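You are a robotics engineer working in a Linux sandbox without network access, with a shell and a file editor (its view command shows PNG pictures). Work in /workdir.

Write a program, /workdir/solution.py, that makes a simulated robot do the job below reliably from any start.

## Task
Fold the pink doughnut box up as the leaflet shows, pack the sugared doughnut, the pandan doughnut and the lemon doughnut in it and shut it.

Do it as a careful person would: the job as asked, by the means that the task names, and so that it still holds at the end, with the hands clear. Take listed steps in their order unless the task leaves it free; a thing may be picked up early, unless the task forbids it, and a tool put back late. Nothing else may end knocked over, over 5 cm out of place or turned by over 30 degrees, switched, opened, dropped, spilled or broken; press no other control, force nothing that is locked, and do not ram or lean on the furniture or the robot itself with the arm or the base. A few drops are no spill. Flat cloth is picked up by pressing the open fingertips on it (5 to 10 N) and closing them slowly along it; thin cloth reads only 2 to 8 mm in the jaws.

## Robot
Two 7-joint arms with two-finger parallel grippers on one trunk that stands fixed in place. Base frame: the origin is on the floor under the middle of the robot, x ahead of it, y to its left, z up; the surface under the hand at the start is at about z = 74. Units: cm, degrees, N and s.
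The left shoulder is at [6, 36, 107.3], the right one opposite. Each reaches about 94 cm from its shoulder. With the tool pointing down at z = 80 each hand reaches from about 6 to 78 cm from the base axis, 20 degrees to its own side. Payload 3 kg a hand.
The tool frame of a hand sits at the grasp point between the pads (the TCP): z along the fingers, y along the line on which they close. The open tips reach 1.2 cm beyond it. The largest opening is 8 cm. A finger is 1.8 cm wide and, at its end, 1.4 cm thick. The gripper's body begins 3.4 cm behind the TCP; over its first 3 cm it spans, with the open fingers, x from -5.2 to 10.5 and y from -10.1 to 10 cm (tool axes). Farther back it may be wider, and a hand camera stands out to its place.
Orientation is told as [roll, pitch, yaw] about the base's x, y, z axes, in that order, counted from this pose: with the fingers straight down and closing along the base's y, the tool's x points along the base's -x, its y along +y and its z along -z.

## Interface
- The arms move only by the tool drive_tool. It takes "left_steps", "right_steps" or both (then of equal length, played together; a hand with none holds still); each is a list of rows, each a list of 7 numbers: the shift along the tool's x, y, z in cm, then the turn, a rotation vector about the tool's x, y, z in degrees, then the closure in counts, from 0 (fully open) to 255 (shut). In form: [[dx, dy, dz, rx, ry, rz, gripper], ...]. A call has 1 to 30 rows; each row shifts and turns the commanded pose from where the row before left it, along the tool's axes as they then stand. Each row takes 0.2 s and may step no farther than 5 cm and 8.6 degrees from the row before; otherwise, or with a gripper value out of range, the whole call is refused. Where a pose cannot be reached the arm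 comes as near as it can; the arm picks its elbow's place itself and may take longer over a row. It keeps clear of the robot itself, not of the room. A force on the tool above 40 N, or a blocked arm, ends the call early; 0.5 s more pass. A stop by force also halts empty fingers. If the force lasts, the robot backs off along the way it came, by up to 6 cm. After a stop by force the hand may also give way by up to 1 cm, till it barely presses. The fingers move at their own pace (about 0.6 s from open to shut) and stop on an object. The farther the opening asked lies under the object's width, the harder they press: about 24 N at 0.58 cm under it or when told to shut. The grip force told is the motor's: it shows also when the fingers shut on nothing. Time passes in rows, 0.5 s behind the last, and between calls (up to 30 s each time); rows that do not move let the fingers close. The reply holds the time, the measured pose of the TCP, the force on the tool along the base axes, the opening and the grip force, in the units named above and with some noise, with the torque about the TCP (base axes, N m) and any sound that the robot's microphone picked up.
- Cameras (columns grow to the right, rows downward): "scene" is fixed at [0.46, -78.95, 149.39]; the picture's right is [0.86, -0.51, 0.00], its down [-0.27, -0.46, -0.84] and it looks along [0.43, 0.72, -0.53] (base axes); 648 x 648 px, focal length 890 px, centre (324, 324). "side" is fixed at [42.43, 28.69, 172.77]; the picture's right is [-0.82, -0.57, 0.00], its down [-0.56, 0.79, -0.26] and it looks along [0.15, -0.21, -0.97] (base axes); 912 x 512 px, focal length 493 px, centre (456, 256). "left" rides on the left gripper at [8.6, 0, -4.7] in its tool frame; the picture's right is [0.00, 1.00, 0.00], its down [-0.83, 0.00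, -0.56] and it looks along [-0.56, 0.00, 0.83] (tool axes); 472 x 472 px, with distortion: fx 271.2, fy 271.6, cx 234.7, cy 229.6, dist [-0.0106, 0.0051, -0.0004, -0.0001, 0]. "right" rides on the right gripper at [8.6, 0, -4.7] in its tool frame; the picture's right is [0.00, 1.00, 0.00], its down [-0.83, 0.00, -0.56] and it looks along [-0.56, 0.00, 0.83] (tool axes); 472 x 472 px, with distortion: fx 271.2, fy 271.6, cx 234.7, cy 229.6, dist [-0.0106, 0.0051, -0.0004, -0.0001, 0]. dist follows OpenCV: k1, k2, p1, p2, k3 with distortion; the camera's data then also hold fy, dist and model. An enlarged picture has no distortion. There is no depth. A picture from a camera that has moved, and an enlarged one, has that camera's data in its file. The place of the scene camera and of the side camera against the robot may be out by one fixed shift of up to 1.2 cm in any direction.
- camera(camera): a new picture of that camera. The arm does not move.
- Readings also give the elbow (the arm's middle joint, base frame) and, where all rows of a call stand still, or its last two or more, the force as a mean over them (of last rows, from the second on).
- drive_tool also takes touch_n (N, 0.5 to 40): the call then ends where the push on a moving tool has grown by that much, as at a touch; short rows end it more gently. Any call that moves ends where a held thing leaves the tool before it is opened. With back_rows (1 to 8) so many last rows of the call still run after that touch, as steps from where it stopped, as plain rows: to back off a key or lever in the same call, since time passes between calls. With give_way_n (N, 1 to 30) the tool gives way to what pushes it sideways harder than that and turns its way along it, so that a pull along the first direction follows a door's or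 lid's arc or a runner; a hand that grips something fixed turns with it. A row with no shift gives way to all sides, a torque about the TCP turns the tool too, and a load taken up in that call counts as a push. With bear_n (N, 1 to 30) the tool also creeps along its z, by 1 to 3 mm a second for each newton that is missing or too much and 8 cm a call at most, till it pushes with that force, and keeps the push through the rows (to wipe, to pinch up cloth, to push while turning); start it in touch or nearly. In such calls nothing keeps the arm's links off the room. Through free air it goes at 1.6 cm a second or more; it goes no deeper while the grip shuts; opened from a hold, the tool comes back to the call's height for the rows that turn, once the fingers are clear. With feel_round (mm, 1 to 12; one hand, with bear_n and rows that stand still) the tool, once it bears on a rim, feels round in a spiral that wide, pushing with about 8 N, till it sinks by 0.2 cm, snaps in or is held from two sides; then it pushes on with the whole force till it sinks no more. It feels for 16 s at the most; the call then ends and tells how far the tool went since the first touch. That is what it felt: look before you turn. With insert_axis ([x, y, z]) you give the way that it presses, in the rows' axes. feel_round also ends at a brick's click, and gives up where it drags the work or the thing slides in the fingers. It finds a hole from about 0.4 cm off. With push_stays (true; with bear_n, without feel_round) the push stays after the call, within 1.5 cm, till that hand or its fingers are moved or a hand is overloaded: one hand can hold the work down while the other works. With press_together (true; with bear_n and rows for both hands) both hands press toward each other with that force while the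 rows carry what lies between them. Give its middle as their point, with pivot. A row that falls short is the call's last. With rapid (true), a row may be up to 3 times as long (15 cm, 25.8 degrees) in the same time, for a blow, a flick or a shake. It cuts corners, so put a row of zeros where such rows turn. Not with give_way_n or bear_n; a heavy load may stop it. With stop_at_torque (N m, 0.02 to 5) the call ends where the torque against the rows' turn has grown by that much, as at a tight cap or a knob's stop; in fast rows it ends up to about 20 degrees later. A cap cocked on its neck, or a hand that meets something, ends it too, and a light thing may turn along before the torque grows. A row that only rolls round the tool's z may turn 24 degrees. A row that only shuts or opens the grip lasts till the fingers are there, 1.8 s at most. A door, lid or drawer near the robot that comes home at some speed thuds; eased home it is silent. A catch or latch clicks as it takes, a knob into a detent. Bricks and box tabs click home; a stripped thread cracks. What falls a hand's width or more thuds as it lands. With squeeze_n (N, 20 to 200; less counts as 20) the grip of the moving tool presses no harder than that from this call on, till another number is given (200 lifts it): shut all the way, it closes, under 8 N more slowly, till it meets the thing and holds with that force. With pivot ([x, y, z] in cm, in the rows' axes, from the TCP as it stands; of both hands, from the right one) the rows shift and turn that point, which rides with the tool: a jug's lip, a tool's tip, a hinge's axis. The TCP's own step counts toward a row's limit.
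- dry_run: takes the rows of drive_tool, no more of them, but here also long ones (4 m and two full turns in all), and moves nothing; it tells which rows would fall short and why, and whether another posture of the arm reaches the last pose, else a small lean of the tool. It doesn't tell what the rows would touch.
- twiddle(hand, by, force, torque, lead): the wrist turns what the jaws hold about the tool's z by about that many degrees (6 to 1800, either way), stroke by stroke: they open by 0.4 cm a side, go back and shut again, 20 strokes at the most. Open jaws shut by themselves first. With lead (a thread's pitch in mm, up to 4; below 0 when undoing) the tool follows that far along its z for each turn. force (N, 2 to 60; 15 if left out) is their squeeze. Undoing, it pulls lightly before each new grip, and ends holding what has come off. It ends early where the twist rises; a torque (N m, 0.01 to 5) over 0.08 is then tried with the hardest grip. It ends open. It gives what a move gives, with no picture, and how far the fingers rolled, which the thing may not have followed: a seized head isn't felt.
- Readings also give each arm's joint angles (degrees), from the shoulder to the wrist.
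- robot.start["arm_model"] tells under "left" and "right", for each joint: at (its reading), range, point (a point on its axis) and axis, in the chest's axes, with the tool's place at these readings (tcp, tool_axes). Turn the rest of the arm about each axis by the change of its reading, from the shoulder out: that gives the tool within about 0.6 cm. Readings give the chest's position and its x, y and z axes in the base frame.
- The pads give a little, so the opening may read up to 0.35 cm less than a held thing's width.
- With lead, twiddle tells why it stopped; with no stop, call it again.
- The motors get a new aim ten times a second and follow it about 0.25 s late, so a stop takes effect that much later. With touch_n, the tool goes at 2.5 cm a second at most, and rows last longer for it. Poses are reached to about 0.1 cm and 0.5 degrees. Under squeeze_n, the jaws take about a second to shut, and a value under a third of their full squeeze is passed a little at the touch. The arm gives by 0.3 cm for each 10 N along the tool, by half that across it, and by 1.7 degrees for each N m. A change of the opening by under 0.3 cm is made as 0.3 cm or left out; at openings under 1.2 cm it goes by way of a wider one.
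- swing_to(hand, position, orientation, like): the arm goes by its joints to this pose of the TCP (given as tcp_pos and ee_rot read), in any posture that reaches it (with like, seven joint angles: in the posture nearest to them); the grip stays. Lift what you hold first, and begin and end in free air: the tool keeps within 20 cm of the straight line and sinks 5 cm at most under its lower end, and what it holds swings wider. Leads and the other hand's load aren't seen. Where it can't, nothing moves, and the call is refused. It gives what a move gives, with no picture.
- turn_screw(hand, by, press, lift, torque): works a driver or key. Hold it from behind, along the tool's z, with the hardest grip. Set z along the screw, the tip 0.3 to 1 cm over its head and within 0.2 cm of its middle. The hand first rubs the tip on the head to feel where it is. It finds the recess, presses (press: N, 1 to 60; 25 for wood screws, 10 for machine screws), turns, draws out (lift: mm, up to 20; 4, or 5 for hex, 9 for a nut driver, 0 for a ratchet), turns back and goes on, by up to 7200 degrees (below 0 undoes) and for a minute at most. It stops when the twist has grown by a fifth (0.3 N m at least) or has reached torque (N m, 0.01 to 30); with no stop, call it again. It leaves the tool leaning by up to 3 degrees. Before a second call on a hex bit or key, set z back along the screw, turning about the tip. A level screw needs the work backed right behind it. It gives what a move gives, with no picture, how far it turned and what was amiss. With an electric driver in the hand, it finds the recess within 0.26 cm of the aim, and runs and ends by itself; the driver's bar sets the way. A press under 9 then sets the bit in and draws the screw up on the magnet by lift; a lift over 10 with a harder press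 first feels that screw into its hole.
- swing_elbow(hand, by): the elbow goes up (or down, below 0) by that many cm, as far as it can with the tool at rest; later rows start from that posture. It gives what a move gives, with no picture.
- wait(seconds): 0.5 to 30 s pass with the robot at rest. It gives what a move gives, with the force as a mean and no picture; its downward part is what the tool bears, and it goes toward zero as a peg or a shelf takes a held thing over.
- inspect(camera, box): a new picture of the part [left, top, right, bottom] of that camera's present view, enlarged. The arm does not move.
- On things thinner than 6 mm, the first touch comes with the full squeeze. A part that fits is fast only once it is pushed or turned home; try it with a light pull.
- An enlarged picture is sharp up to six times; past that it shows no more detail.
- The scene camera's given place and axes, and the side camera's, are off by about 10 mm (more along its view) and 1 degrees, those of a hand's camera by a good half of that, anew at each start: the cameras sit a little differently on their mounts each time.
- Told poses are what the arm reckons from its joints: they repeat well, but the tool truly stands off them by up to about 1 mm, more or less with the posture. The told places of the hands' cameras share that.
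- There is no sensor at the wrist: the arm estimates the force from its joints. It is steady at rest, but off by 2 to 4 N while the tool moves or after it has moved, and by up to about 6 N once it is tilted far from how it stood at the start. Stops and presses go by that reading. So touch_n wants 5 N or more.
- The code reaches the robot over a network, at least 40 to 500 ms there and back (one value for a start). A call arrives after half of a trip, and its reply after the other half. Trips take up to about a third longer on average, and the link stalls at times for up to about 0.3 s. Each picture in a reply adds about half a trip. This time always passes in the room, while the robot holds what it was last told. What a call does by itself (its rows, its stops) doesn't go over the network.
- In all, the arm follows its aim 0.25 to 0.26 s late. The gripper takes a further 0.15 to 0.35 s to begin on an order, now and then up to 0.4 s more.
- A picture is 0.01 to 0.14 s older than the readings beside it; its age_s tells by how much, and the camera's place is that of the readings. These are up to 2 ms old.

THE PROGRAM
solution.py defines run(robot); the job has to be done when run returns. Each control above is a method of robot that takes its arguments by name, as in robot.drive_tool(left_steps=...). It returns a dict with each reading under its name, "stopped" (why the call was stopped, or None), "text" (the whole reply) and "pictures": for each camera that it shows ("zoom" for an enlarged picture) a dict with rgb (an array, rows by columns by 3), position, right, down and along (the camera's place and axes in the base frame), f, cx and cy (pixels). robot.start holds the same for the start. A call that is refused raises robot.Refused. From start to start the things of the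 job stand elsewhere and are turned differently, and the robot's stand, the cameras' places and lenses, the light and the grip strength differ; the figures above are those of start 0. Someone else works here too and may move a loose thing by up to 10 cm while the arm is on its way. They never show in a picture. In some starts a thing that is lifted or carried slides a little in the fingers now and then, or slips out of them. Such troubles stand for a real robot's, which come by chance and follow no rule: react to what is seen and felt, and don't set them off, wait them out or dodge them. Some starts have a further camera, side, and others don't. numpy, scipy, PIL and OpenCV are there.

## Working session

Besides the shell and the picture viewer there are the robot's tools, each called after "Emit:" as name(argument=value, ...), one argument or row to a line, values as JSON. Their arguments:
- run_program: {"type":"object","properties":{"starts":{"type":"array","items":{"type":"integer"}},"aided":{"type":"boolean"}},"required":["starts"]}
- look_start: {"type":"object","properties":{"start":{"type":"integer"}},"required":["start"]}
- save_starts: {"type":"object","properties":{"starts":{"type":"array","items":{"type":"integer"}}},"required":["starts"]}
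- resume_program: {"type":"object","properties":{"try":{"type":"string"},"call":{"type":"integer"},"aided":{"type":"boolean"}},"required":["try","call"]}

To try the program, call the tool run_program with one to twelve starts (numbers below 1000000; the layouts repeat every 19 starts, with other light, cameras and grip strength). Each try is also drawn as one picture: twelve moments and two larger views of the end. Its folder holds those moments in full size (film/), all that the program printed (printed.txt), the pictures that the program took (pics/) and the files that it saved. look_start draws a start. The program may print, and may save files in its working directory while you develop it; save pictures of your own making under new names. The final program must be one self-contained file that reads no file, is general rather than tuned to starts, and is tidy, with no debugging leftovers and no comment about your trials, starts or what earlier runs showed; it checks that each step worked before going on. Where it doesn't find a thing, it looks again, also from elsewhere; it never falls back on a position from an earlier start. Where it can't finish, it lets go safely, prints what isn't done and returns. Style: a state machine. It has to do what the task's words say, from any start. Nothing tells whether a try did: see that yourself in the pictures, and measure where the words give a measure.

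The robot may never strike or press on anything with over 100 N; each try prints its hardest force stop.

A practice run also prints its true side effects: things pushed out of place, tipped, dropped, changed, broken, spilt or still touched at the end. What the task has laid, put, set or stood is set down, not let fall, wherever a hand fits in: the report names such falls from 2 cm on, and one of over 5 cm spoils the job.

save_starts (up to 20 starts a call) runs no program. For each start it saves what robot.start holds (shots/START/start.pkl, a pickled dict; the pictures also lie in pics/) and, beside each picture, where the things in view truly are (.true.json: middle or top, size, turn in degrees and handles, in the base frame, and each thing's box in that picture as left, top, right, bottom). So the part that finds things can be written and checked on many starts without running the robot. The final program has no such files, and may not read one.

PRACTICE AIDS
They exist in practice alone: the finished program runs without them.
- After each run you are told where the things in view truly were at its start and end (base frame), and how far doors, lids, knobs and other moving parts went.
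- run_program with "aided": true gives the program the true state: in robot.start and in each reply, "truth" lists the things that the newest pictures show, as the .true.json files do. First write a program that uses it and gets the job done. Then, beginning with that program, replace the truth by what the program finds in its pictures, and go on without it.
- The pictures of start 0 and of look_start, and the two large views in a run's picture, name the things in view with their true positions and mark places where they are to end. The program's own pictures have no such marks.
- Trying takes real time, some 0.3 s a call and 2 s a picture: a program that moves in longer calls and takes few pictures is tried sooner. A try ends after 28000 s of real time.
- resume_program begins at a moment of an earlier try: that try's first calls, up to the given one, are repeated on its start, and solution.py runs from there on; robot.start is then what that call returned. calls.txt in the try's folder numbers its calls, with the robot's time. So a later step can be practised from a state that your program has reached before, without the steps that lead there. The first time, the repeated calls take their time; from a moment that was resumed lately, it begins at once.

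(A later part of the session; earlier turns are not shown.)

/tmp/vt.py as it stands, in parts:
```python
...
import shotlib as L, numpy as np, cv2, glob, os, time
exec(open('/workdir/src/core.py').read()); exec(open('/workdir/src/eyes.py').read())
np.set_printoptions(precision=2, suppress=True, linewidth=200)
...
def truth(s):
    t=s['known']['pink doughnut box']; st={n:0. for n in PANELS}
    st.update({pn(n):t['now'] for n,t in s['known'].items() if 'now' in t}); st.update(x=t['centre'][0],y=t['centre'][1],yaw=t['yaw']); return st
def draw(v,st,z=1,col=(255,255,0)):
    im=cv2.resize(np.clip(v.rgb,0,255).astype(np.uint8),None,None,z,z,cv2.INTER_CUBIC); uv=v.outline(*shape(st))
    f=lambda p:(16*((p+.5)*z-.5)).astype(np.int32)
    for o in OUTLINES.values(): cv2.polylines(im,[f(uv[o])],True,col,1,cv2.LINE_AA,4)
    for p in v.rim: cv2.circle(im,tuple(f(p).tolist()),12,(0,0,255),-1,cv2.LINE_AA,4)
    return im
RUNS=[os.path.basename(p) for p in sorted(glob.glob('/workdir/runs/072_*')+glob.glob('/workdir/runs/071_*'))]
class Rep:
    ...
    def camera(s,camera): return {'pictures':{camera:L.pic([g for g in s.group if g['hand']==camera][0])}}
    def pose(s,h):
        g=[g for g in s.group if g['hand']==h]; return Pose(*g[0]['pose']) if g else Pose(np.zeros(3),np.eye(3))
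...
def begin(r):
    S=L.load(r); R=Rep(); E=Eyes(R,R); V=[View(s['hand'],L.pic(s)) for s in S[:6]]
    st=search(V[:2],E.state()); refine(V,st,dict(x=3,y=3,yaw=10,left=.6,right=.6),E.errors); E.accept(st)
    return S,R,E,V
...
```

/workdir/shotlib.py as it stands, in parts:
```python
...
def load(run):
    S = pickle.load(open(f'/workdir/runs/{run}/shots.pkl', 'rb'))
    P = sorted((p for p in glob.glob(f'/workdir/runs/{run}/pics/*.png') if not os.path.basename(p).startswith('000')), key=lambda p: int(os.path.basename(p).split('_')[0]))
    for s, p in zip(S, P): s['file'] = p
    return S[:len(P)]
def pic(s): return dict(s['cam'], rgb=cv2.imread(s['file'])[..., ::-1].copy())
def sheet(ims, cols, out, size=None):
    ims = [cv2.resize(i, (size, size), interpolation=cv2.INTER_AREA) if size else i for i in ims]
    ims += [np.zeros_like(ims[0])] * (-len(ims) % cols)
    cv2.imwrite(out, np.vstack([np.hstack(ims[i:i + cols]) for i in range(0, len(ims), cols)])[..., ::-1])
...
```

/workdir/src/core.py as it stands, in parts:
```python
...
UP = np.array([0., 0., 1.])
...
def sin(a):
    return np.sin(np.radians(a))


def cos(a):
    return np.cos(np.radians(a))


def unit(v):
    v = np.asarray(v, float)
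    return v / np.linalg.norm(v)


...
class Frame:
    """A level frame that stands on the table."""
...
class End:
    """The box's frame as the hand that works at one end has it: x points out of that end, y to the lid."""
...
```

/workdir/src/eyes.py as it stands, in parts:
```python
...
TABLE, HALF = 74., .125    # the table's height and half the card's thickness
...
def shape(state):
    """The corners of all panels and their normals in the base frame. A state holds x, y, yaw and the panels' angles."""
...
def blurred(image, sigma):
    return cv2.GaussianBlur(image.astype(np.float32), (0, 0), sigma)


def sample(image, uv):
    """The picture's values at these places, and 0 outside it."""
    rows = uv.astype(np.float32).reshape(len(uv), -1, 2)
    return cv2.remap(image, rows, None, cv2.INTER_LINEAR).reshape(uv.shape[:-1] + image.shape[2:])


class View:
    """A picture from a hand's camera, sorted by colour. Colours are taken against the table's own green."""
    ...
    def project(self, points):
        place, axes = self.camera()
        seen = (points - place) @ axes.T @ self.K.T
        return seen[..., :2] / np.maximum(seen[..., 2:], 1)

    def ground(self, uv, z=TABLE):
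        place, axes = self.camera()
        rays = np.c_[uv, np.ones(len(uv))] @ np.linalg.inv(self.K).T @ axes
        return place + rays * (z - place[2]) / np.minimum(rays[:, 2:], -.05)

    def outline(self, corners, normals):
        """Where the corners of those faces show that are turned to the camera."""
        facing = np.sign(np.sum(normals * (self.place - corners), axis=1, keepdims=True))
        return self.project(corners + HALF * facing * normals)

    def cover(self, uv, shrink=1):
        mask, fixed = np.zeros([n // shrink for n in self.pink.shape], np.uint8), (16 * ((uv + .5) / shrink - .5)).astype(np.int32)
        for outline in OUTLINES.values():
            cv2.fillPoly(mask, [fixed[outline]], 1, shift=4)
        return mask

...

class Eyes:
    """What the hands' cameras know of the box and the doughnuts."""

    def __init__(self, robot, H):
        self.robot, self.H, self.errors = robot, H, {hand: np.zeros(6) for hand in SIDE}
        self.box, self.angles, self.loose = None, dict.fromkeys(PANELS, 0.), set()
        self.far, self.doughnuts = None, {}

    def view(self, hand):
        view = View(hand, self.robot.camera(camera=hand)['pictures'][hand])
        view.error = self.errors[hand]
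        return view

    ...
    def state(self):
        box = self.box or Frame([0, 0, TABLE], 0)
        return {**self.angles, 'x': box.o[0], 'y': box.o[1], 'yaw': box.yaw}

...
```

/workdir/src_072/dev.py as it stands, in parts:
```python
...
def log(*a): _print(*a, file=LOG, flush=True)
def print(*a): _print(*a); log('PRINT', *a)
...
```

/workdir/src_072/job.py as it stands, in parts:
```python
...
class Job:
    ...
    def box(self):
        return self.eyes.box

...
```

View /tmp/a.png

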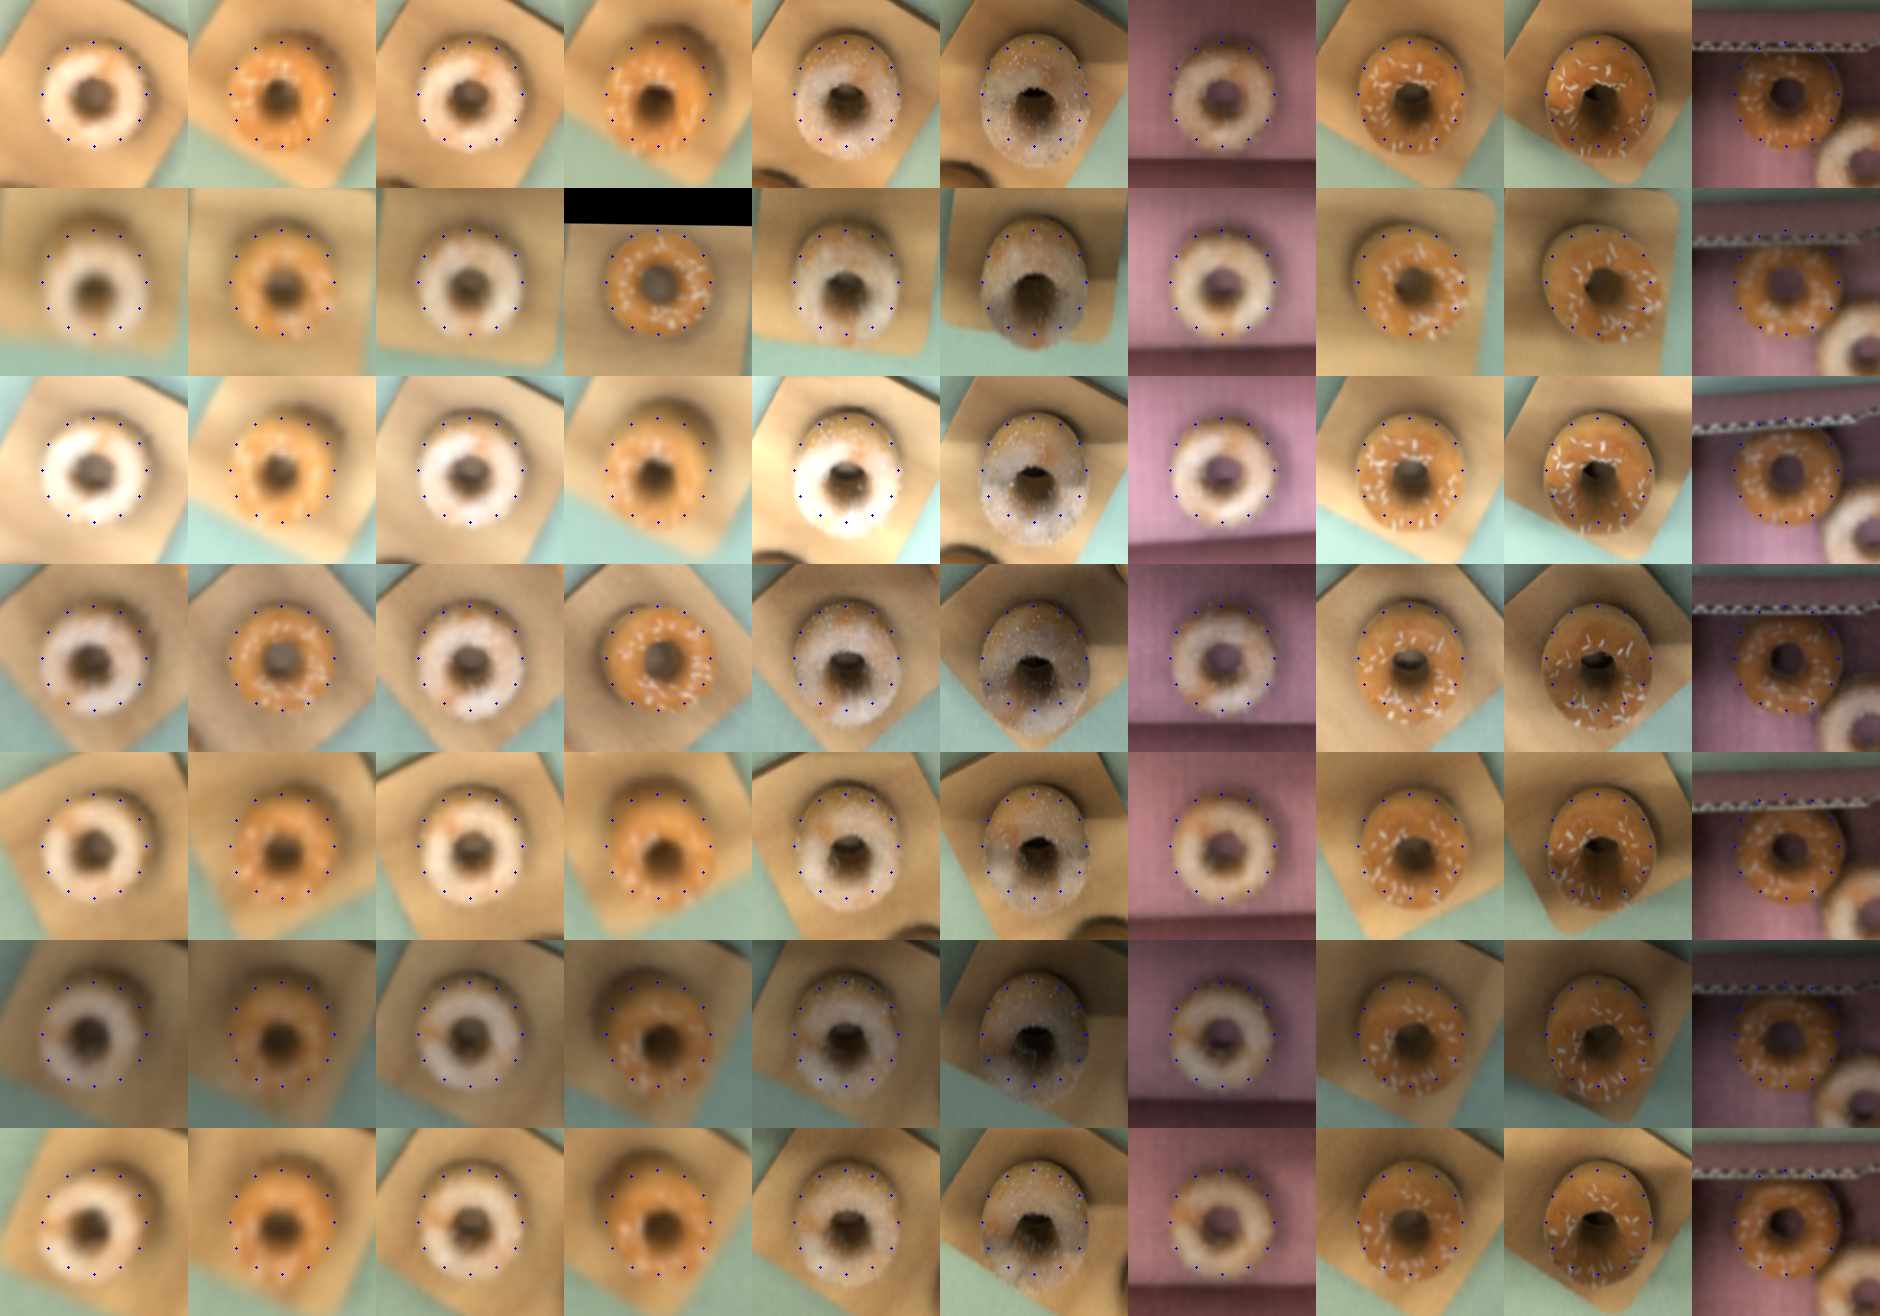

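```bash
cd /workdir; cat > /tmp/c7.py <<'E'
exec(open('/tmp/vt.py').read())
import pickle
def rings(v):
    x,y=np.arange(18,90,.15),np.arange(-55,55,.15)
    P=np.stack(np.broadcast_arrays(x[:,None],y[None],76.6),-1)
    red=np.log(sample(v.rgb[...,0],v.project(P))+4)
    soft=blurred(red,2.)
    around=np.sort([np.roll(soft,(round(11*cos(a)),round(11*sin(a))),(0,1)) for a in range(0,360,30)],0)
    depth=around[1]-blurred(red,3)
    peaks=(depth>.08)&(depth==cv2.dilate(depth,np.ones((15,15))))
    out=[]
    for i,j in np.argwhere(peaks):
        c=P[i,j]; circ=np.array([[cos(a),sin(a),0] for a in range(0,360,15)])
        def at(r,z=0): return v.project(c+r*circ+[0,0,z])
        ring=np.r_[at(1.45),at(1.9)]
        edge=np.abs(np.log(sample(v.rgb,at(2.1,-.3))+1)-np.log(sample(v.rgb,at(3.3,-.3))+1)).max(1)
        out.append(dict(c=c,depth=depth[i,j],red=np.median(sample(v.red,ring)),blue=np.median(sample(v.blue,ring)),spread=around[10,i,j]-around[1,i,j],edge=np.median(edge),
                        huesd=np.std(sample(v.red,ring)),tab=sample(v.table,at(3.4,-1)).mean(),pk=sample(v.pink,at(3.4,-1)).mean()))
    return out
T,F,M=[],[],[]
for r in RUNS:
    S,R,E,V=begin(r)
    for s in S[:6]+[s for s in S if 'find_d' in s['tag']]:
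        v=View(s['hand'],L.pic(s)); v.error=E.errors[s['hand']]; D={n:np.array(s['known'][n+' doughnut']['centre']) for n in ('sugared','pandan','lemon') if n+' doughnut' in s['known']}
        for o in rings(v):
            o.update(r=r,n=s['n'],tag=s['tag'],hand=s['hand'])
            ray=o['c']-v.camera()[0]; o['slant']=np.degrees(np.arctan2(np.hypot(*ray[:2]),-ray[2]))
            near=[(n,p) for n,p in D.items() if np.hypot(*(o['c']+ray*(p[2]+.3-76.6)/ray[2]-p)[:2])<1.2]
            if near:
                n,p=near[0]; e=(o['c']+ray*(p[2]+.3-76.6)/ray[2]-p)[:2]; u=unit(ray[:2]); o.update(name=n,z=p[2],err=(e@u,np.cross(u,e))); T.append(o)
            else: F.append(o)
pickle.dump((T,F),open('/tmp/D.pkl','wb'))
E
python3 /tmp/c7.py 2>&1 | grep -v -i deprec | tail -5; cat > /tmp/c8.py <<'E'
import pickle, numpy as np
np.set_printoptions(precision=2, suppress=True, linewidth=200)
T,F=pickle.load(open('/tmp/D.pkl','rb')); print(len(T),len(F))
K='depth red blue spread edge huesd tab pk'.split()
for nm,G in (('sug board',[o for o in T if o['name']=='sugared' and o['z']>76 and o['slant']<50]),('oth board',[o for o in T if o['name']!='sugared' and o['z']>76 and o['slant']<50]),('sug box',[o for o in T if o['name']=='sugared' and o['z']<76]),('oth box',[o for o in T if o['name']!='sugared' and o['z']<76]),('false',F)):
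    print(nm,len(G),' '.join(f"{k}{np.percentile([o[k] for o in G],[0,5,50,95,100])}" for k in K))
for lo in range(0,70,10):
    G=[o for o in T if lo<=o['slant']<lo+10]
    if G: print(lo,len(G),np.mean([o['err'] for o in G],0),np.std([o['err'] for o in G],0))
G=[o for o in F if o['depth']>.2 and o['red']>.1 and o['slant']<50]
print(len(G))
for o in sorted(G,key=lambda o:-o['depth'])[:25]: print(o['r'],o['n'],o['hand'],o['c'][:2],np.array([o[k] for k in K]))
E
python3 /tmp/c8.py
```

```text
  n,p=near[0]; e=(o['c']+ray*(p[2]+.3-76.6)/ray[2]-p)[:2]; u=unit(ray[:2]); o.update(name=n,z=p[2],err=(e@u,np.cross(u,e))); T.append(o)
377 4381
sug board 58 depth[0.19 0.55 0.73 1.   1.08] red[0.19 0.21 0.29 0.32 0.35] blue[-0.12 -0.1  -0.05 -0.04 -0.01] spread[0.01 0.02 0.04 0.25 0.42] edge[0.25 0.27 0.42 0.52 0.67] huesd[0.03 0.03 0.04 0.06 0.07] tab[0. 0. 0. 0. 0.] pk[0. 0. 0. 0. 0.]
oth board 155 depth[0.41 0.53 0.72 0.99 1.19] red[0.25 0.39 0.47 0.54 0.6 ] blue[-0.53 -0.46 -0.36 -0.28 -0.27] spread[0.01 0.01 0.05 0.27 0.49] edge[0.14 0.2  0.27 0.46 0.6 ] huesd[0.02 0.03 0.05 0.08 0.11] tab[0. 0. 0. 0. 0.] pk[0. 0. 0. 0. 0.]
sug box 26 depth[0.23 0.44 0.59 0.72 0.77] red[0.3  0.3  0.31 0.33 0.33] blue[-0.06 -0.06 -0.04 -0.03 -0.03] spread[0.04 0.05 0.11 0.17 0.32] edge[0.3  0.37 0.47 0.65 0.71] huesd[0.04 0.04 0.05 0.06 0.06] tab[0. 0. 0. 0. 0.] pk[0.61 0.63 0.83 1.   1.  ]
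oth box 22 depth[0.22 0.26 0.48 0.79 0.86] red[0.44 0.5  0.52 0.56 0.56] blue[-0.4  -0.36 -0.32 -0.27 -0.27] spread[0.23 0.25 0.43 0.51 0.54] edge[0.36 0.38 0.49 0.71 0.74] huesd[0.05 0.05 0.06 0.07 0.07] tab[0. 0. 0. 0. 0.] pk[0.59 0.76 0.83 0.86 0.91]
false 4381 depth[0.08 0.08 0.14 0.39 1.46] red[-0.16  0.02  0.28  0.49  1.07] blue[-0.76 -0.57 -0.01  0.17  0.35] spread[0.   0.05 0.3  1.06 2.92] edge[0.   0.02 0.11 0.35 1.61] huesd[0.   0.01 0.07 0.19 0.47] tab[0.   0.   0.24 0.68 1.  ] pk[0. 0. 0. 1. 1.]
0 9 [0.01 0.  ] [0.08 0.13]
10 28 [ 0.14 -0.03] [0.16 0.2 ]
20 77 [ 0.23 -0.07] [0.11 0.14]
30 78 [0.2  0.03] [0.17 0.16]
40 67 [0.23 0.01] [0.14 0.14]
50 55 [ 0.41 -0.07] [0.18 0.18]
60 61 [ 0.55 -0.09] [0.21 0.18]
304
072_start23 419 right [ 68.55 -27.4 ] [ 0.94  0.41 -0.58  0.46  0.19  0.05  0.    0.  ]
072_start26 405 right [ 73.65 -27.55] [ 0.87  0.4  -0.55  0.45  0.18  0.04  0.    0.  ]
072_start35 3 right [ 68.4 -27.4] [ 0.8   0.41 -0.56  0.43  0.18  0.04  0.    0.  ]
072_start23 3 right [ 68.4  -27.55] [ 0.77  0.4  -0.56  0.44  0.21  0.04  0.    0.  ]
072_start46 417 right [ 68.4 -37.6] [ 0.73  0.39 -0.56  0.43  0.23  0.04  0.    0.  ]
072_start3 438 right [47.1  11.75] [0.57 0.53 0.15 0.49 0.41 0.14 0.28 0.43]
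072_start35 494 right [46.5  11.15] [0.57 0.54 0.15 0.39 0.42 0.16 0.29 0.55]
072_start18 430 right [46.5 26.6] [0.54 0.54 0.1  0.27 0.36 0.08 0.22 0.51]
072_start46 436 right [46.65 11.6 ] [0.53 0.52 0.15 0.4  0.35 0.15 0.25 0.45]
072_start18 455 right [46.95 11.  ] [0.52 0.55 0.16 0.35 0.41 0.17 0.25 0.57]
071_start7 3 right [ 28.5 -35.8] [ 0.52  0.21 -0.11  1.01  0.05  0.11  0.43  0.  ]
072_start3 395 right [46.5 27.5] [0.51 0.52 0.11 0.34 0.26 0.1  0.21 0.54]
071_start2 422 right [46.95 11.6 ] [0.49 0.58 0.16 0.31 0.38 0.18 0.17 0.6 ]
072_start23 438 right [45.75 11.  ] [0.48 0.56 0.16 0.35 0.35 0.12 0.08 0.49]
071_start2 401 right [46.65 27.35] [0.48 0.54 0.11 0.34 0.27 0.11 0.21 0.54]
071_start14 5 left [28.8  32.15] [0.47 0.14 0.12 0.63 0.18 0.12 0.29 0.17]
072_start26 473 right [46.65 13.1 ] [0.47 0.5  0.15 0.3  0.38 0.13 0.35 0.46]
072_start46 415 right [45.3  27.65] [0.46 0.49 0.1  0.37 0.32 0.1  0.21 0.56]
072_start23 387 right [45.3  10.85] [0.45 0.52 0.17 0.3  0.29 0.15 0.22 0.68]
072_start23 417 right [45.3 26.9] [0.45 0.52 0.12 0.4  0.35 0.1  0.21 0.54]
072_start26 3 right [ 28.05 -36.25] [ 0.43  0.17 -0.09  1.17  0.05  0.1   0.38  0.  ]
072_start23 389 right [ 61.35 -26.2 ] [ 0.42  0.35 -0.51  0.5   0.17  0.16  0.58  0.  ]
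072_start3 419 right [ 68.4  -32.35] [ 0.41  0.34 -0.49  0.48  0.25  0.17  0.41  0.  ]
072_start26 452 right [46.05 28.85] [0.41 0.49 0.12 0.37 0.26 0.08 0.21 0.55]
071_start2 382 right [ 68.25 -37.6 ] [ 0.41  0.34 -0.5   0.39  0.19  0.17  0.39  0.  ]
```

```bash
cd /workdir; cat >> /tmp/c8.py <<'E'
print('----')
ok=lambda o:o['depth']>.2 and o['red']>.17 and o['blue']<.01 and o['red']+o['blue']>-.06 and o['spread']<.6 and o['edge']>.12 and o['huesd']<.095
for G,w in (([o for o in T if not ok(o) and o['slant']<56],'miss'),([o for o in F if ok(o)],'false')):
    for o in G: print(w,o['r'],o['n'],o['hand'],o['c'][:2],round(o['slant']),np.array([o[k] for k in K]))
print(np.percentile([o['red']+o['blue'] for o in T if o['slant']<56],[0,1,5,50]))
E
python3 /tmp/c8.py | sed -n '/----/,$p' | cut -c1-130 | head -60
```

```text
----
miss 071_start4 6 right [37.65 -7.45] 18 [ 0.19  0.3  -0.06  0.42  0.33  0.05  0.    0.  ]
miss 072_start18 413 right [ 55.35 -12.25] 45 [ 0.81  0.54 -0.44  0.35  0.48  0.1   0.    0.  ]
miss 072_start23 423 right [ 52.8  -17.35] 45 [ 0.73  0.55 -0.47  0.24  0.57  0.1   0.    0.  ]
miss 072_start26 409 right [56.55 -1.9 ] 17 [ 0.42  0.49 -0.38  0.27  0.26  0.11  0.    0.  ]
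miss 072_start35 458 right [ 42.3  -12.25] 42 [ 1.07  0.51 -0.4   0.18  0.45  0.1   0.    0.  ]
false 071_start10 2 left [ 57.9 -11.8] 52 [ 0.22  0.4  -0.29  0.33  0.19  0.06  0.    0.  ]
false 071_start10 3 right [ 49.35 -12.1 ] 33 [ 0.21  0.36 -0.23  0.18  0.16  0.06  0.17  0.  ]
false 071_start10 3 right [ 57.6 -13.3] 40 [ 0.22  0.36 -0.25  0.31  0.14  0.06  0.    0.  ]
false 071_start10 3 right [ 66.15 -16.15] 47 [ 0.24  0.35 -0.23  0.28  0.13  0.04  0.    0.  ]
false 071_start10 5 left [ 73.05 -31.45] 72 [ 0.29  0.39 -0.44  0.4   0.35  0.08  0.1   0.  ]
false 071_start11 2 left [57.15 -1.6 ] 47 [ 0.2   0.38 -0.28  0.26  0.16  0.03  0.14  0.  ]
false 071_start11 2 left [62.25  6.2 ] 47 [ 0.23  0.37 -0.26  0.24  0.23  0.03  0.12  0.  ]
false 071_start11 3 right [ 31.2 -36.7] 36 [ 0.22  0.22 -0.1   0.44  0.14  0.05  0.21  0.  ]
false 071_start11 3 right [56.7  -2.95] 39 [ 0.27  0.36 -0.26  0.22  0.17  0.04  0.21  0.  ]
false 071_start11 6 right [62.55  6.2 ] 36 [ 0.24  0.36 -0.23  0.33  0.25  0.05  0.21  0.  ]
false 071_start12 2 left [22.65 12.65] 21 [ 0.24  0.2  -0.11  0.22  0.31  0.06  0.2   0.08]
false 071_start12 3 right [ 22.05 -10.9 ] 5 [ 0.34  0.19 -0.15  0.44  0.49  0.05  0.21  0.  ]
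false 071_start12 3 right [ 51.45 -17.05] 36 [ 0.21  0.37 -0.25  0.26  0.14  0.04  0.    0.  ]
false 071_start12 3 right [ 58.95 -20.65] 43 [ 0.22  0.39 -0.28  0.24  0.14  0.05  0.    0.  ]
false 071_start12 6 right [ 51.45 -16.75] 38 [ 0.24  0.37 -0.26  0.36  0.26  0.05  0.    0.  ]
false 071_start13 3 right [ 48.6  -26.65] 37 [ 0.24  0.37 -0.28  0.31  0.14  0.05  0.    0.  ]
false 071_start14 3 right [ 38.1 -26.5] 30 [ 0.23  0.35 -0.24  0.33  0.22  0.04  0.21  0.  ]
false 071_start14 6 right [ 46.5  -10.15] 25 [ 0.24  0.35 -0.22  0.25  0.24  0.07  0.25  0.  ]
false 071_start16 2 left [22.8 12.5] 22 [ 0.25  0.17 -0.18  0.33  0.36  0.05  0.29  0.  ]
false 071_start17 6 right [ 44.55 -15.55] 28 [ 0.24  0.36 -0.23  0.24  0.15  0.06  0.    0.  ]
false 071_start2 2 left [21.45 23.9 ] 6 [ 0.29  0.26 -0.1   0.56  0.53  0.06  0.17  0.  ]
false 071_start2 2 left [22.05 12.5 ] 21 [ 0.22  0.2  -0.14  0.31  0.74  0.05  0.27  0.  ]
false 071_start2 2 left [22.35 22.55] 8 [ 0.29  0.24 -0.08  0.4   0.5   0.08  0.29  0.06]
false 071_start2 361 right [ 52.05 -26.5 ] 35 [ 0.21  0.37 -0.27  0.23  0.13  0.04  0.    0.  ]
false 071_start2 363 right [ 51.75 -26.5 ] 46 [ 0.32  0.39 -0.28  0.31  0.13  0.05  0.    0.  ]
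false 071_start2 363 right [ 56.1  -19.75] 57 [ 0.25  0.41 -0.31  0.33  0.21  0.05  0.    0.  ]
false 071_start2 365 right [ 47.1  -29.65] 39 [ 0.24  0.38 -0.29  0.25  0.39  0.05  0.29  0.  ]
false 071_start2 365 right [ 51.45 -26.65] 55 [ 0.35  0.4  -0.29  0.3   0.24  0.04  0.    0.  ]
false 071_start2 365 right [ 55.05 -19.9 ] 66 [ 0.31  0.42 -0.32  0.39  0.43  0.06  0.07  0.  ]
false 071_start2 384 right [ 51.75 -22.9 ] 31 [ 0.21  0.4  -0.3   0.16  0.12  0.07  0.25  0.  ]
false 071_start2 384 right [ 55.65 -17.8 ] 43 [ 0.25  0.4  -0.28  0.29  0.19  0.05  0.2   0.  ]
false 071_start2 384 right [ 56.55 -19.15] 43 [ 0.28  0.41 -0.28  0.34  0.19  0.05  0.    0.  ]
false 071_start2 386 right [ 51.75 -22.45] 34 [ 0.26  0.39 -0.28  0.29  0.3   0.07  0.29  0.  ]
false 071_start2 386 right [ 55.95 -18.85] 50 [ 0.36  0.4  -0.3   0.35  0.18  0.04  0.    0.  ]
false 071_start2 401 right [48.6  21.65] 22 [ 0.28  0.49 -0.03  0.27  0.27  0.08  0.    0.62]
false 071_start2 401 right [51.  23.6] 26 [ 0.22  0.48 -0.03  0.17  0.21  0.08  0.    0.6 ]
false 071_start2 405 right [ 56.7  -14.95] 31 [ 0.21  0.41 -0.29  0.1   0.31  0.06  0.29  0.  ]
false 071_start2 407 right [ 57.45 -14.2 ] 38 [ 0.25  0.38 -0.27  0.29  0.43  0.08  0.5   0.  ]
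false 071_start22 2 left [21.75 12.65] 21 [ 0.29  0.2  -0.13  0.32  0.89  0.04  0.21  0.  ]
false 071_start22 2 left [22.2 23.3] 8 [ 0.32  0.22 -0.07  0.45  0.89  0.06  0.29  0.  ]
false 071_start22 3 right [ 21.9 -10.6] 5 [ 0.36  0.19 -0.14  0.34  1.34  0.04  0.29  0.  ]
false 071_start22 3 right [22.2   0.35] 12 [ 0.22  0.2  -0.08  0.36  0.73  0.05  0.29  0.  ]
false 071_start27 2 left [21.9 12.5] 21 [ 0.29  0.2  -0.13  0.31  0.93  0.05  0.21  0.  ]
false 071_start27 2 left [22.2  23.15] 7 [ 0.37  0.2  -0.06  0.48  0.84  0.05  0.29  0.  ]
false 071_start27 3 right [ 21.9 -10.9] 5 [ 0.34  0.18 -0.11  0.47  1.02  0.04  0.21  0.  ]
false 071_start27 3 right [22.35  0.2 ] 12 [ 0.25  0.18 -0.07  0.38  0.63  0.05  0.29  0.  ]
false 071_start27 3 right [ 49.65 -20.5 ] 35 [ 0.2   0.37 -0.25  0.23  0.13  0.05  0.    0.  ]
false 071_start4 2 left [22.65 23.75] 7 [ 0.32  0.2  -0.07  0.57  0.44  0.07  0.29  0.  ]
false 071_start4 2 left [22.8  12.65] 22 [ 0.28  0.2  -0.15  0.39  0.31  0.06  0.29  0.  ]
false 071_start4 3 right [ 22.35 -11.05] 5 [ 0.21  0.18 -0.16  0.48  0.81  0.03  0.29  0.  ]
false 071_start4 6 right [ 42.3  -10.45] 27 [ 0.25  0.36 -0.23  0.27  0.23  0.05  0.    0.  ]
false 071_start7 2 left [23.4 22.4] 8 [ 0.27  0.21 -0.08  0.39  0.12  0.05  0.    0.  ]
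false 071_start7 2 left [45.    1.55] 39 [ 0.23  0.4  -0.26  0.32  0.33  0.05  0.17  0.  ]
false 071_start7 6 right [55.65  1.25] 26 [ 0.24  0.39 -0.24  0.27  0.29  0.06  0.21  0.04]
```

```bash
cd /workdir; python3 - <<'E'
s=open('/tmp/c7.py').read()
s=s.replace("        out.append(dict(c=c,","""        rr=np.arange(.15,2.3,.2); pol=np.log(sample(v.rgb[...,0],np.array([at(r) for r in rr]))+4); prof=np.median(pol,1); w=np.ones_like(rr)[:,None]
        sym=1-(w*abs(pol-prof[:,None])).sum()/(w*abs(pol-np.median(pol))).sum()
        t=np.broadcast_to(np.interp(rr,[.5,1.3],[0,1])[:,None],pol.shape); ncc=np.corrcoef(t.ravel(),pol.ravel())[0,1]
        out.append(dict(c=c,sym=sym,ncc=ncc,""").replace("p[2]+.3-76.6","p[2]+.6-76.6").replace("np.cross(u,e)","u[0]*e[1]-u[1]*e[0]").replace("depth>.08","depth>.15")
open('/tmp/c7.py','w').write(s)
E
python3 /tmp/c7.py; cat > /tmp/c8.py <<'E'
import pickle, numpy as np
np.set_printoptions(precision=2, suppress=True, linewidth=200)
T,F=pickle.load(open('/tmp/D.pkl','rb')); print(len(T),len(F))
K='depth ncc sym red blue spread edge huesd'.split()
ok=lambda o:o['red']>.17 and o['blue']<.01 and o['red']+o['blue']>-.08
T=[o for o in T if o['slant']<58]
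print('T',' '.join(f"{k}{np.percentile([o[k] for o in T],[0,2,10,50])}" for k in K[:3]), sum(not ok(o) for o in T), np.percentile([o['red']+o['blue'] for o in T],[0,1,5,50]))
for o in sorted(T,key=lambda o:o['ncc']*o['depth'])[:10]: print('T',o['r'],o['n'],o['hand'],o['c'][:2],round(o['slant']),np.array([o[k] for k in K]))
for o in sorted(filter(ok,F),key=lambda o:-o['ncc']*o['depth'])[:12]: print('F',o['r'],o['n'],o['hand'],o['c'][:2],round(o['slant']),np.array([o[k] for k in K]))
for o in sorted(filter(ok,F),key=lambda o:-o['ncc'])[:6]: print('F',o['r'],o['n'],o['hand'],o['c'][:2],round(o['slant']),np.array([o[k] for k in K]))
for lo in range(0,60,10):
    G=[o for o in T if lo<=o['slant']<lo+10]
    if G: print(lo,len(G),np.mean([o['err'] for o in G],0),np.std([o['err'] for o in G],0))
E
python3 /tmp/c8.py
```

```text
377 1766
T depth[0.19 0.34 0.5  0.7 ] ncc[0.42 0.81 0.9  0.97] sym[0.23 0.54 0.65 0.83] 0 [-0.05 -0.02  0.06  0.14]
T 072_start30 6 right [64.35  4.1 ] 40 [ 0.2   0.42  0.23  0.35 -0.1   0.41  0.27  0.06]
T 071_start4 6 right [37.65 -7.45] 18 [ 0.19  0.54  0.38  0.3  -0.06  0.42  0.33  0.05]
T 072_start35 454 right [51.3 19.1] 54 [ 0.23  0.47  0.3   0.33 -0.06  0.32  0.71  0.06]
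T 072_start26 473 right [47.85 17.9 ] 21 [ 0.22  0.82  0.5   0.53 -0.33  0.51  0.49  0.06]
T 072_start26 473 right [48.  26.3] 27 [ 0.25  0.88  0.59  0.5  -0.29  0.43  0.36  0.05]
T 071_start2 422 right [48.15 24.35] 25 [ 0.34  0.86  0.54  0.5  -0.29  0.44  0.38  0.05]
T 072_start26 409 right [56.55 -1.9 ] 17 [ 0.42  0.71  0.58  0.49 -0.38  0.27  0.26  0.11]
T 072_start46 436 right [46.95 24.95] 25 [ 0.34  0.89  0.63  0.5  -0.29  0.46  0.53  0.06]
T 072_start35 494 right [47.85 24.2 ] 25 [ 0.36  0.88  0.59  0.52 -0.3   0.45  0.49  0.06]
T 072_start3 438 right [47.85 24.65] 26 [ 0.37  0.89  0.61  0.52 -0.33  0.48  0.45  0.05]
F 072_start23 393 right [ 70.65 -29.35] 75 [ 1.46  0.89  0.66  0.39 -0.35  0.82  0.18  0.18]
F 072_start23 391 right [ 69.6  -28.15] 68 [ 0.75  0.88  0.56  0.36 -0.43  0.63  0.16  0.13]
F 072_start35 477 right [ 70.65 -28.75] 73 [ 0.62  0.89  0.61  0.4  -0.43  0.25  0.21  0.13]
F 072_start31 5 left [ 67.5 -28. ] 70 [ 0.53  0.88  0.61  0.31 -0.39  0.38  0.34  0.13]
F 072_start21 5 left [ 67.35 -33.55] 69 [ 0.49  0.89  0.59  0.31 -0.38  0.34  0.36  0.14]
F 072_start46 5 left [ 67.65 -28.15] 70 [ 0.49  0.88  0.59  0.33 -0.4   0.34  0.35  0.13]
F 072_start35 5 left [ 67.5  -18.25] 70 [ 0.48  0.87  0.56  0.31 -0.39  0.39  0.3   0.12]
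F 071_start7 8 left [ 74.1  -19.15] 65 [ 0.47  0.88  0.61  0.32 -0.37  0.42  0.31  0.13]
F 072_start35 458 right [ 58.65 -24.1 ] 70 [ 0.59  0.68  0.38  0.19 -0.2   0.38  0.17  0.13]
F 072_start31 9 left [ 68.7 -28.9] 65 [ 0.43  0.89  0.66  0.3  -0.38  0.33  0.27  0.13]
F 071_start7 3 right [ 28.5 -35.8] 35 [ 0.52  0.72  0.44  0.21 -0.11  1.01  0.05  0.11]
F 072_start46 394 right [ 83.55 -47.8 ] 74 [ 0.51  0.73  0.49  0.23 -0.13  0.47  0.1   0.14]
F 071_start2 5 left [ 61.95 -33.7 ] 68 [ 0.29  0.91  0.65  0.22 -0.23  0.26  0.12  0.15]
F 071_start10 8 left [ 78.6  -28.45] 67 [ 0.39  0.9   0.67  0.31 -0.36  0.3   0.18  0.13]
F 071_start13 8 left [ 68.55 -33.4 ] 67 [ 0.37  0.9   0.69  0.32 -0.38  0.33  0.18  0.12]
F 072_start31 9 left [ 68.7 -28.9] 65 [ 0.43  0.89  0.66  0.3  -0.38  0.33  0.27  0.13]
F 072_start23 393 right [ 70.65 -29.35] 75 [ 1.46  0.89  0.66  0.39 -0.35  0.82  0.18  0.18]
F 072_start35 477 right [ 70.65 -28.75] 73 [ 0.62  0.89  0.61  0.4  -0.43  0.25  0.21  0.13]
0 9 [-0.02  0.  ] [0.08 0.13]
10 28 [ 0.05 -0.03] [0.16 0.2 ]
20 77 [ 0.08 -0.07] [0.11 0.14]
30 78 [-0.02  0.03] [0.18 0.16]
40 67 [-0.06  0.01] [0.14 0.14]
50 33 [-0.07 -0.08] [0.12 0.17]
```

```bash
cd /workdir; python3 - <<'E'
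s=open('src/eyes.py').read()
s=s.replace('''

class Eyes:''','''

# ---------------------------------------------------------------- doughnuts and free table
DOUGHNUTS = ('sugared', 'pandan', 'lemon')
Ring = namedtuple('Ring', 'p pale')


def level_grid(x, y, z):
    return np.stack(np.broadcast_arrays(x[:, None], y, z), -1)


def find_rings(view):
    """Doughnuts show as dark holes in evenly lit rings of dough. They lie on the board, on the table or in the box."""
    grid, near = level_grid(np.arange(15, 90, .12), np.arange(-60, 60, .12), TABLE + 2.6), np.arange(-14, 15) * .12
    hole = np.interp(np.hypot(near[:, None], near), [.5, 1.3], [0, 1]).astype(np.float32)
    fit = np.pad(cv2.matchTemplate(np.log(sample(view.rgb[..., 0], view.project(grid)) + 4), hole, cv2.TM_CCOEFF_NORMED), 14)
    peaks = (fit > .72) & (fit == cv2.dilate(fit, np.ones((31, 31))))
    circle, rings = np.array([[cos(a), sin(a), 0] for a in range(0, 360, 15)]), []
    for p in grid[peaks][np.argsort(-fit[peaks])]:
        middle, dough = view.project(p[None]), view.project(p + 1.7 * circle)
        red, blue = (np.median(sample(colour, dough)) for colour in (view.red, view.blue))
        dim, lit = np.percentile(np.log(sample(view.rgb[..., 0], dough) + 4), [12, 88])
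        deep = dim - np.log(sample(view.rgb[..., 0], middle)[0] + 4) > .2
        steep = unit(view.place - p)[2] > cos(57)
        if deep and steep and red > .15 and blue < .02 and red + blue > .3 * (lit - dim) - .18:
            around = view.project(p + 3.6 * circle - UP)
            under = .25 if sample(view.pink, around).mean() > .4 else 0 if sample(view.table, around).mean() > .7 else 1.2
            rings.append(Ring(view.ground(middle, TABLE + under + 1.7)[0] - .6 * UP, red + 2 * blue > -.02))
            rings[-1] = rings[-1], (fit[peaks].max(), red, blue)
    return rings


def free_depth(views, state, doughnuts):
    """How far ahead the table is free in the strip where the box is worked on."""
    x = np.arange(50, 95, .5)
    grid = level_grid(x, np.arange(10, 36, .5), TABLE)
    free = sum(sample(v.table + cv2.dilate(v.cover(v.outline(*shape(state))), np.ones((15, 15))), v.project(grid)) for v in views) > .5
    free |= np.min([np.linalg.norm(grid - p, axis=2) for p in doughnuts], axis=0) < 11
    taken = cv2.morphologyEx(np.uint8(~free), cv2.MORPH_OPEN, np.ones((7, 7))).any(1)
    return x[np.argmax(taken)] if taken.any() else x[-1]


class Eyes:''',1)
open('src/eyes.py','w').write(s)
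E
cat > /tmp/c7.py <<'E'
exec(open('/tmp/vt.py').read())
EDGES = [30,24,25.5,25,23.5,29,30,29,24.5,40,35,33.5,24.5,25.5,29,29.5,25,30.5,30.5]
err=[];pale=[]
for r in RUNS+['068_start0','068_start9']:
    S,R,E,V=begin(r); cnt=[]
    for s in S[:6]+[s for s in S if 'find_d' in s['tag']]:
        v=View(s['hand'],L.pic(s)); v.error=E.errors[s['hand']]; D={n:np.array(s['known'][n+' doughnut']['centre']) for n in ('sugared','pandan','lemon') if n+' doughnut' in s['known']}
        rs=find_rings(v); cnt.append(len(rs))
        for o,x in rs:
            n=min(D,key=lambda n:np.linalg.norm(D[n]-o.p)); e=o.p-D[n]
            if np.linalg.norm(e)>.6 or o.pale!=(n=='sugared'): print('  odd',r,s['n'],s['hand'],n,e,o.pale,np.array(x))
            else: err.append(e); pale.append((n=='sugared',x[2],x[1]+2*x[2]))
    print(r,''.join(map(str,cnt)),free_depth(V,E.state(),list(D.values()) if 0 else [np.array(S[5]['known'][n+' doughnut']['centre']) for n in DOUGHNUTS])-EDGES[int(r[9:])%19])
print(np.mean(err,0),np.std(err,0)); pale=np.array(pale)
for k in (0,1): print(pale[pale[:,0]==k].min(0),pale[pale[:,0]==k].max(0))
E
python3 /tmp/c7.py
```

```text
071_start10 230000 51.0
071_start11 330101 54.5
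071_start12 030101 52.0
071_start13 030000 53.0
071_start14 030111 53.0
071_start16 030000 56.5
071_start17 030100 54.5
  odd 071_start2 422 right lemon [-0.02 -0.1  -0.05] True [ 0.95  0.51 -0.26]
071_start2 030212321122121113 51.5
071_start22 030001 53.0
071_start27 030000 58.0
071_start4 030101 51.0
071_start7 330103 55.5
072_start1 030000 54.5
  odd 072_start18 411 right pandan [-3.24  1.17  0.  ] False [ 0.97  0.43 -0.31]
072_start18 230101321223122113 54.0
072_start21 030212 51.5
  odd 072_start23 393 right lemon [-3.87  1.65  0.  ] False [ 0.92  0.4  -0.29]
072_start23 030101321122221113 51.0
  odd 072_start26 454 right pandan [ 0.14 -0.11 -0.05] True [ 0.98  0.44 -0.22]
072_start26 330203322232223113 56.0
  odd 072_start3 395 right pandan [-0.01 -0.06 -0.05] True [ 0.97  0.5  -0.26]
072_start3 030101321122121111113 53.0
072_start30 330011 55.0
072_start31 030101 52.5
  odd 072_start35 494 right lemon [-0.04 -0.14 -0.05] True [ 0.93  0.53 -0.27]
072_start35 030000321122122113 56.5
072_start46 030000321122122121113 58.5
  odd 068_start0 323 right lemon [-3.92 -1.03  0.  ] False [ 0.93  0.41 -0.29]
  odd 068_start0 341 right pandan [ 0.21 -0.2  -0.05] True [ 0.96  0.51 -0.26]
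  odd 068_start0 343 right lemon [ 10.35 -21.63   0.  ] False [ 0.97  0.25 -0.29]
068_start0 030000321321122222113 50.5
068_start9 230000321122221113 53.0
[ 0.01  0.02 -0.01] [0.13 0.12 0.02]
[ 0.   -0.54 -0.51] [ 0.   -0.24 -0.03]
[ 1.   -0.11  0.09] [ 1.   -0.01  0.27]
```

```bash
cd /workdir; sed -i 's/np.arange(10, 36, .5)/np.arange(5, 48, .5)/; s/red + 2 \* blue > -.02/blue > -.17/' src/eyes.py; cat > /tmp/c9.py <<'E'
exec(open('/tmp/vt.py').read())
EDGES = [30,24,25.5,25,23.5,29,30,29,24.5,40,35,33.5,24.5,25.5,29,29.5,25,30.5,30.5]
out=[]
for r in RUNS+['068_start0','068_start9']:
    S,R,E,V=begin(r); out.append(free_depth(V,E.state(),[np.array(S[5]['known'][n+' doughnut']['centre']) for n in DOUGHNUTS])-EDGES[int(r[9:])%19])
print(np.array(out)); ims=[]
for r,n in (('072_start18',411),('072_start23',393),('068_start0',323),('068_start0',343)):
    S,R,E,V=begin(r); s=[s for s in S if s['n']==n][0]; v=View('right',L.pic(s)); v.error=E.errors['right']; im=L.pic(s)['rgb']
    for o,x in find_rings(v): cv2.circle(im,tuple(v.project(o.p[None]+.6*UP)[0].astype(int).tolist()),5,(0,0,255),2)
    ims.append(im)
L.sheet(ims,4,'/tmp/a.png')
E
python3 /tmp/c9.py
```

```text
[49.5 53.5 52.  52.5 53.  56.5 53.  51.  52.  58.  51.  54.5 54.5 54.  51.5 51.  54.5 51.5 53.  52.  56.5 58.5 50.  53. ]
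```

View /tmp/a.png

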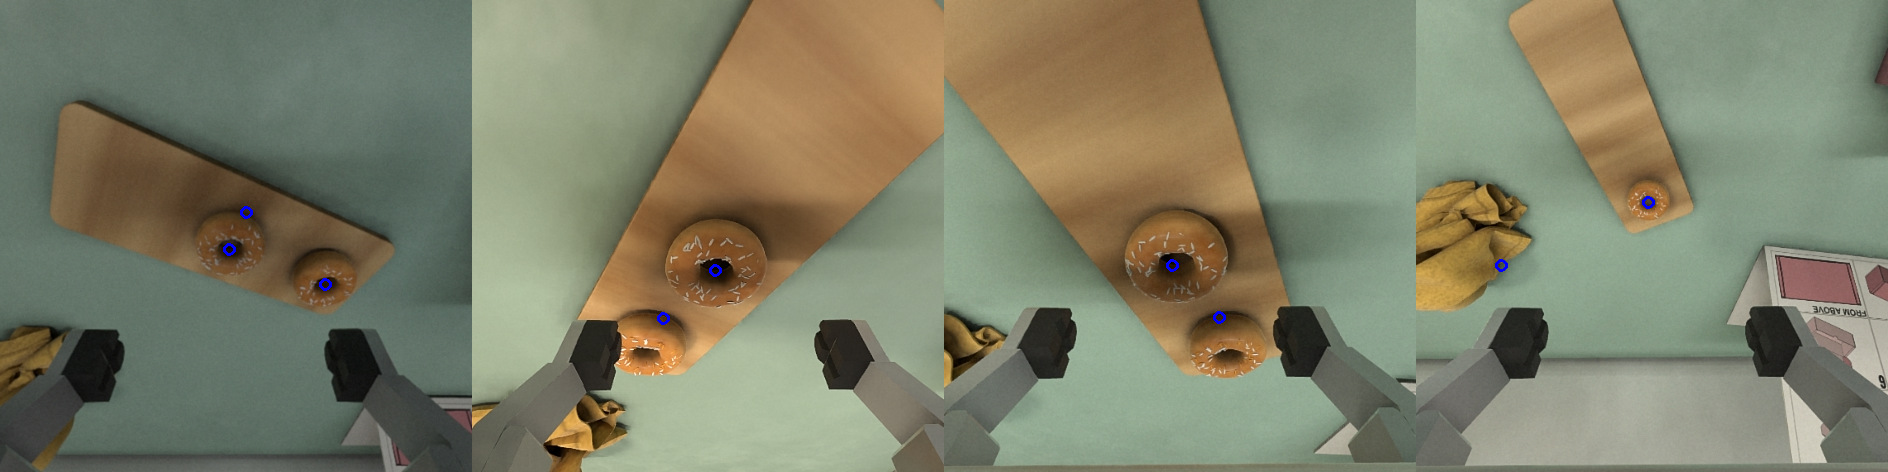

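```bash
cd /workdir; python3 - <<'E'
s=open('src/eyes.py').read()
s=s.replace("for p in grid[peaks][np.argsort(-fit[peaks])]:","for p, FIT in zip(grid[peaks][np.argsort(-fit[peaks])], -np.sort(-fit[peaks])):").replace("(fit[peaks].max(), red, blue)","(FIT, dim - np.log(sample(view.rgb[..., 0], middle)[0] + 4), lit - dim)")
open('src/eyes.py','w').write(s)
s=open('/tmp/c7.py').read()
s=s.replace("pale.append((n=='sugared',x[2],x[1]+2*x[2]))","pale.append((o.p[2]<76,*x))").replace("    print(r,''.join","    0 and print(r,''.join").replace("print(pale[pale[:,0]==k].min(0),pale[pale[:,0]==k].max(0))","print(np.percentile(pale[pale[:,0]==k],[0,3,10,50,100],axis=0).T[1:])")
open('/tmp/c7.py','w').write(s)
E
python3 /tmp/c7.py
```

```text
  odd 072_start18 411 right pandan [-3.24  1.17  0.  ] False [0.72 0.49 0.22]
  odd 072_start23 393 right lemon [-3.87  1.65  0.  ] False [0.73 0.4  0.4 ]
  odd 068_start0 323 right lemon [-3.92 -1.03  0.  ] False [0.74 0.42 0.33]
  odd 068_start0 343 right lemon [ 10.35 -21.63   0.  ] False [0.8  0.31 0.23]
[ 0.01  0.02 -0.01] [0.13 0.12 0.02]
[[0.8  0.86 0.92 0.97 0.99]
 [0.43 0.58 0.7  0.98 2.21]
 [0.   0.01 0.02 0.07 0.53]]
[[0.77 0.82 0.85 0.94 0.98]
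 [0.35 0.42 0.55 0.78 1.57]
 [0.05 0.06 0.09 0.18 0.54]]
```

```bash
cd /workdir; cat > /tmp/c10.py <<'E'
exec(open('/tmp/vt.py').read())
S=L.load('072_start23'); ims=[]
for back,bear in ((7,-25),(9,-15)):
  for i in (32,44,46,61):
    s=S[i]; T=truth(s); p=L.pic(s); P=End(Frame([T['x'],T['y'],74],-90),'right').pose([21,-back,35],bear)
    p.update(position=P.p+P.R@[8.6,0,-4.7],right=P.R@[0,1,0],down=P.R@[-.83,0,-.56],along=P.R@[-.56,0,.83])
    v=View('right',p); v.rgb=v.rgb*.45; v.rim=[]; ims.append(draw(v,T))
L.sheet(ims,4,'/tmp/a.png')
E
python3 /tmp/c10.py
```

```text
(no output)
```

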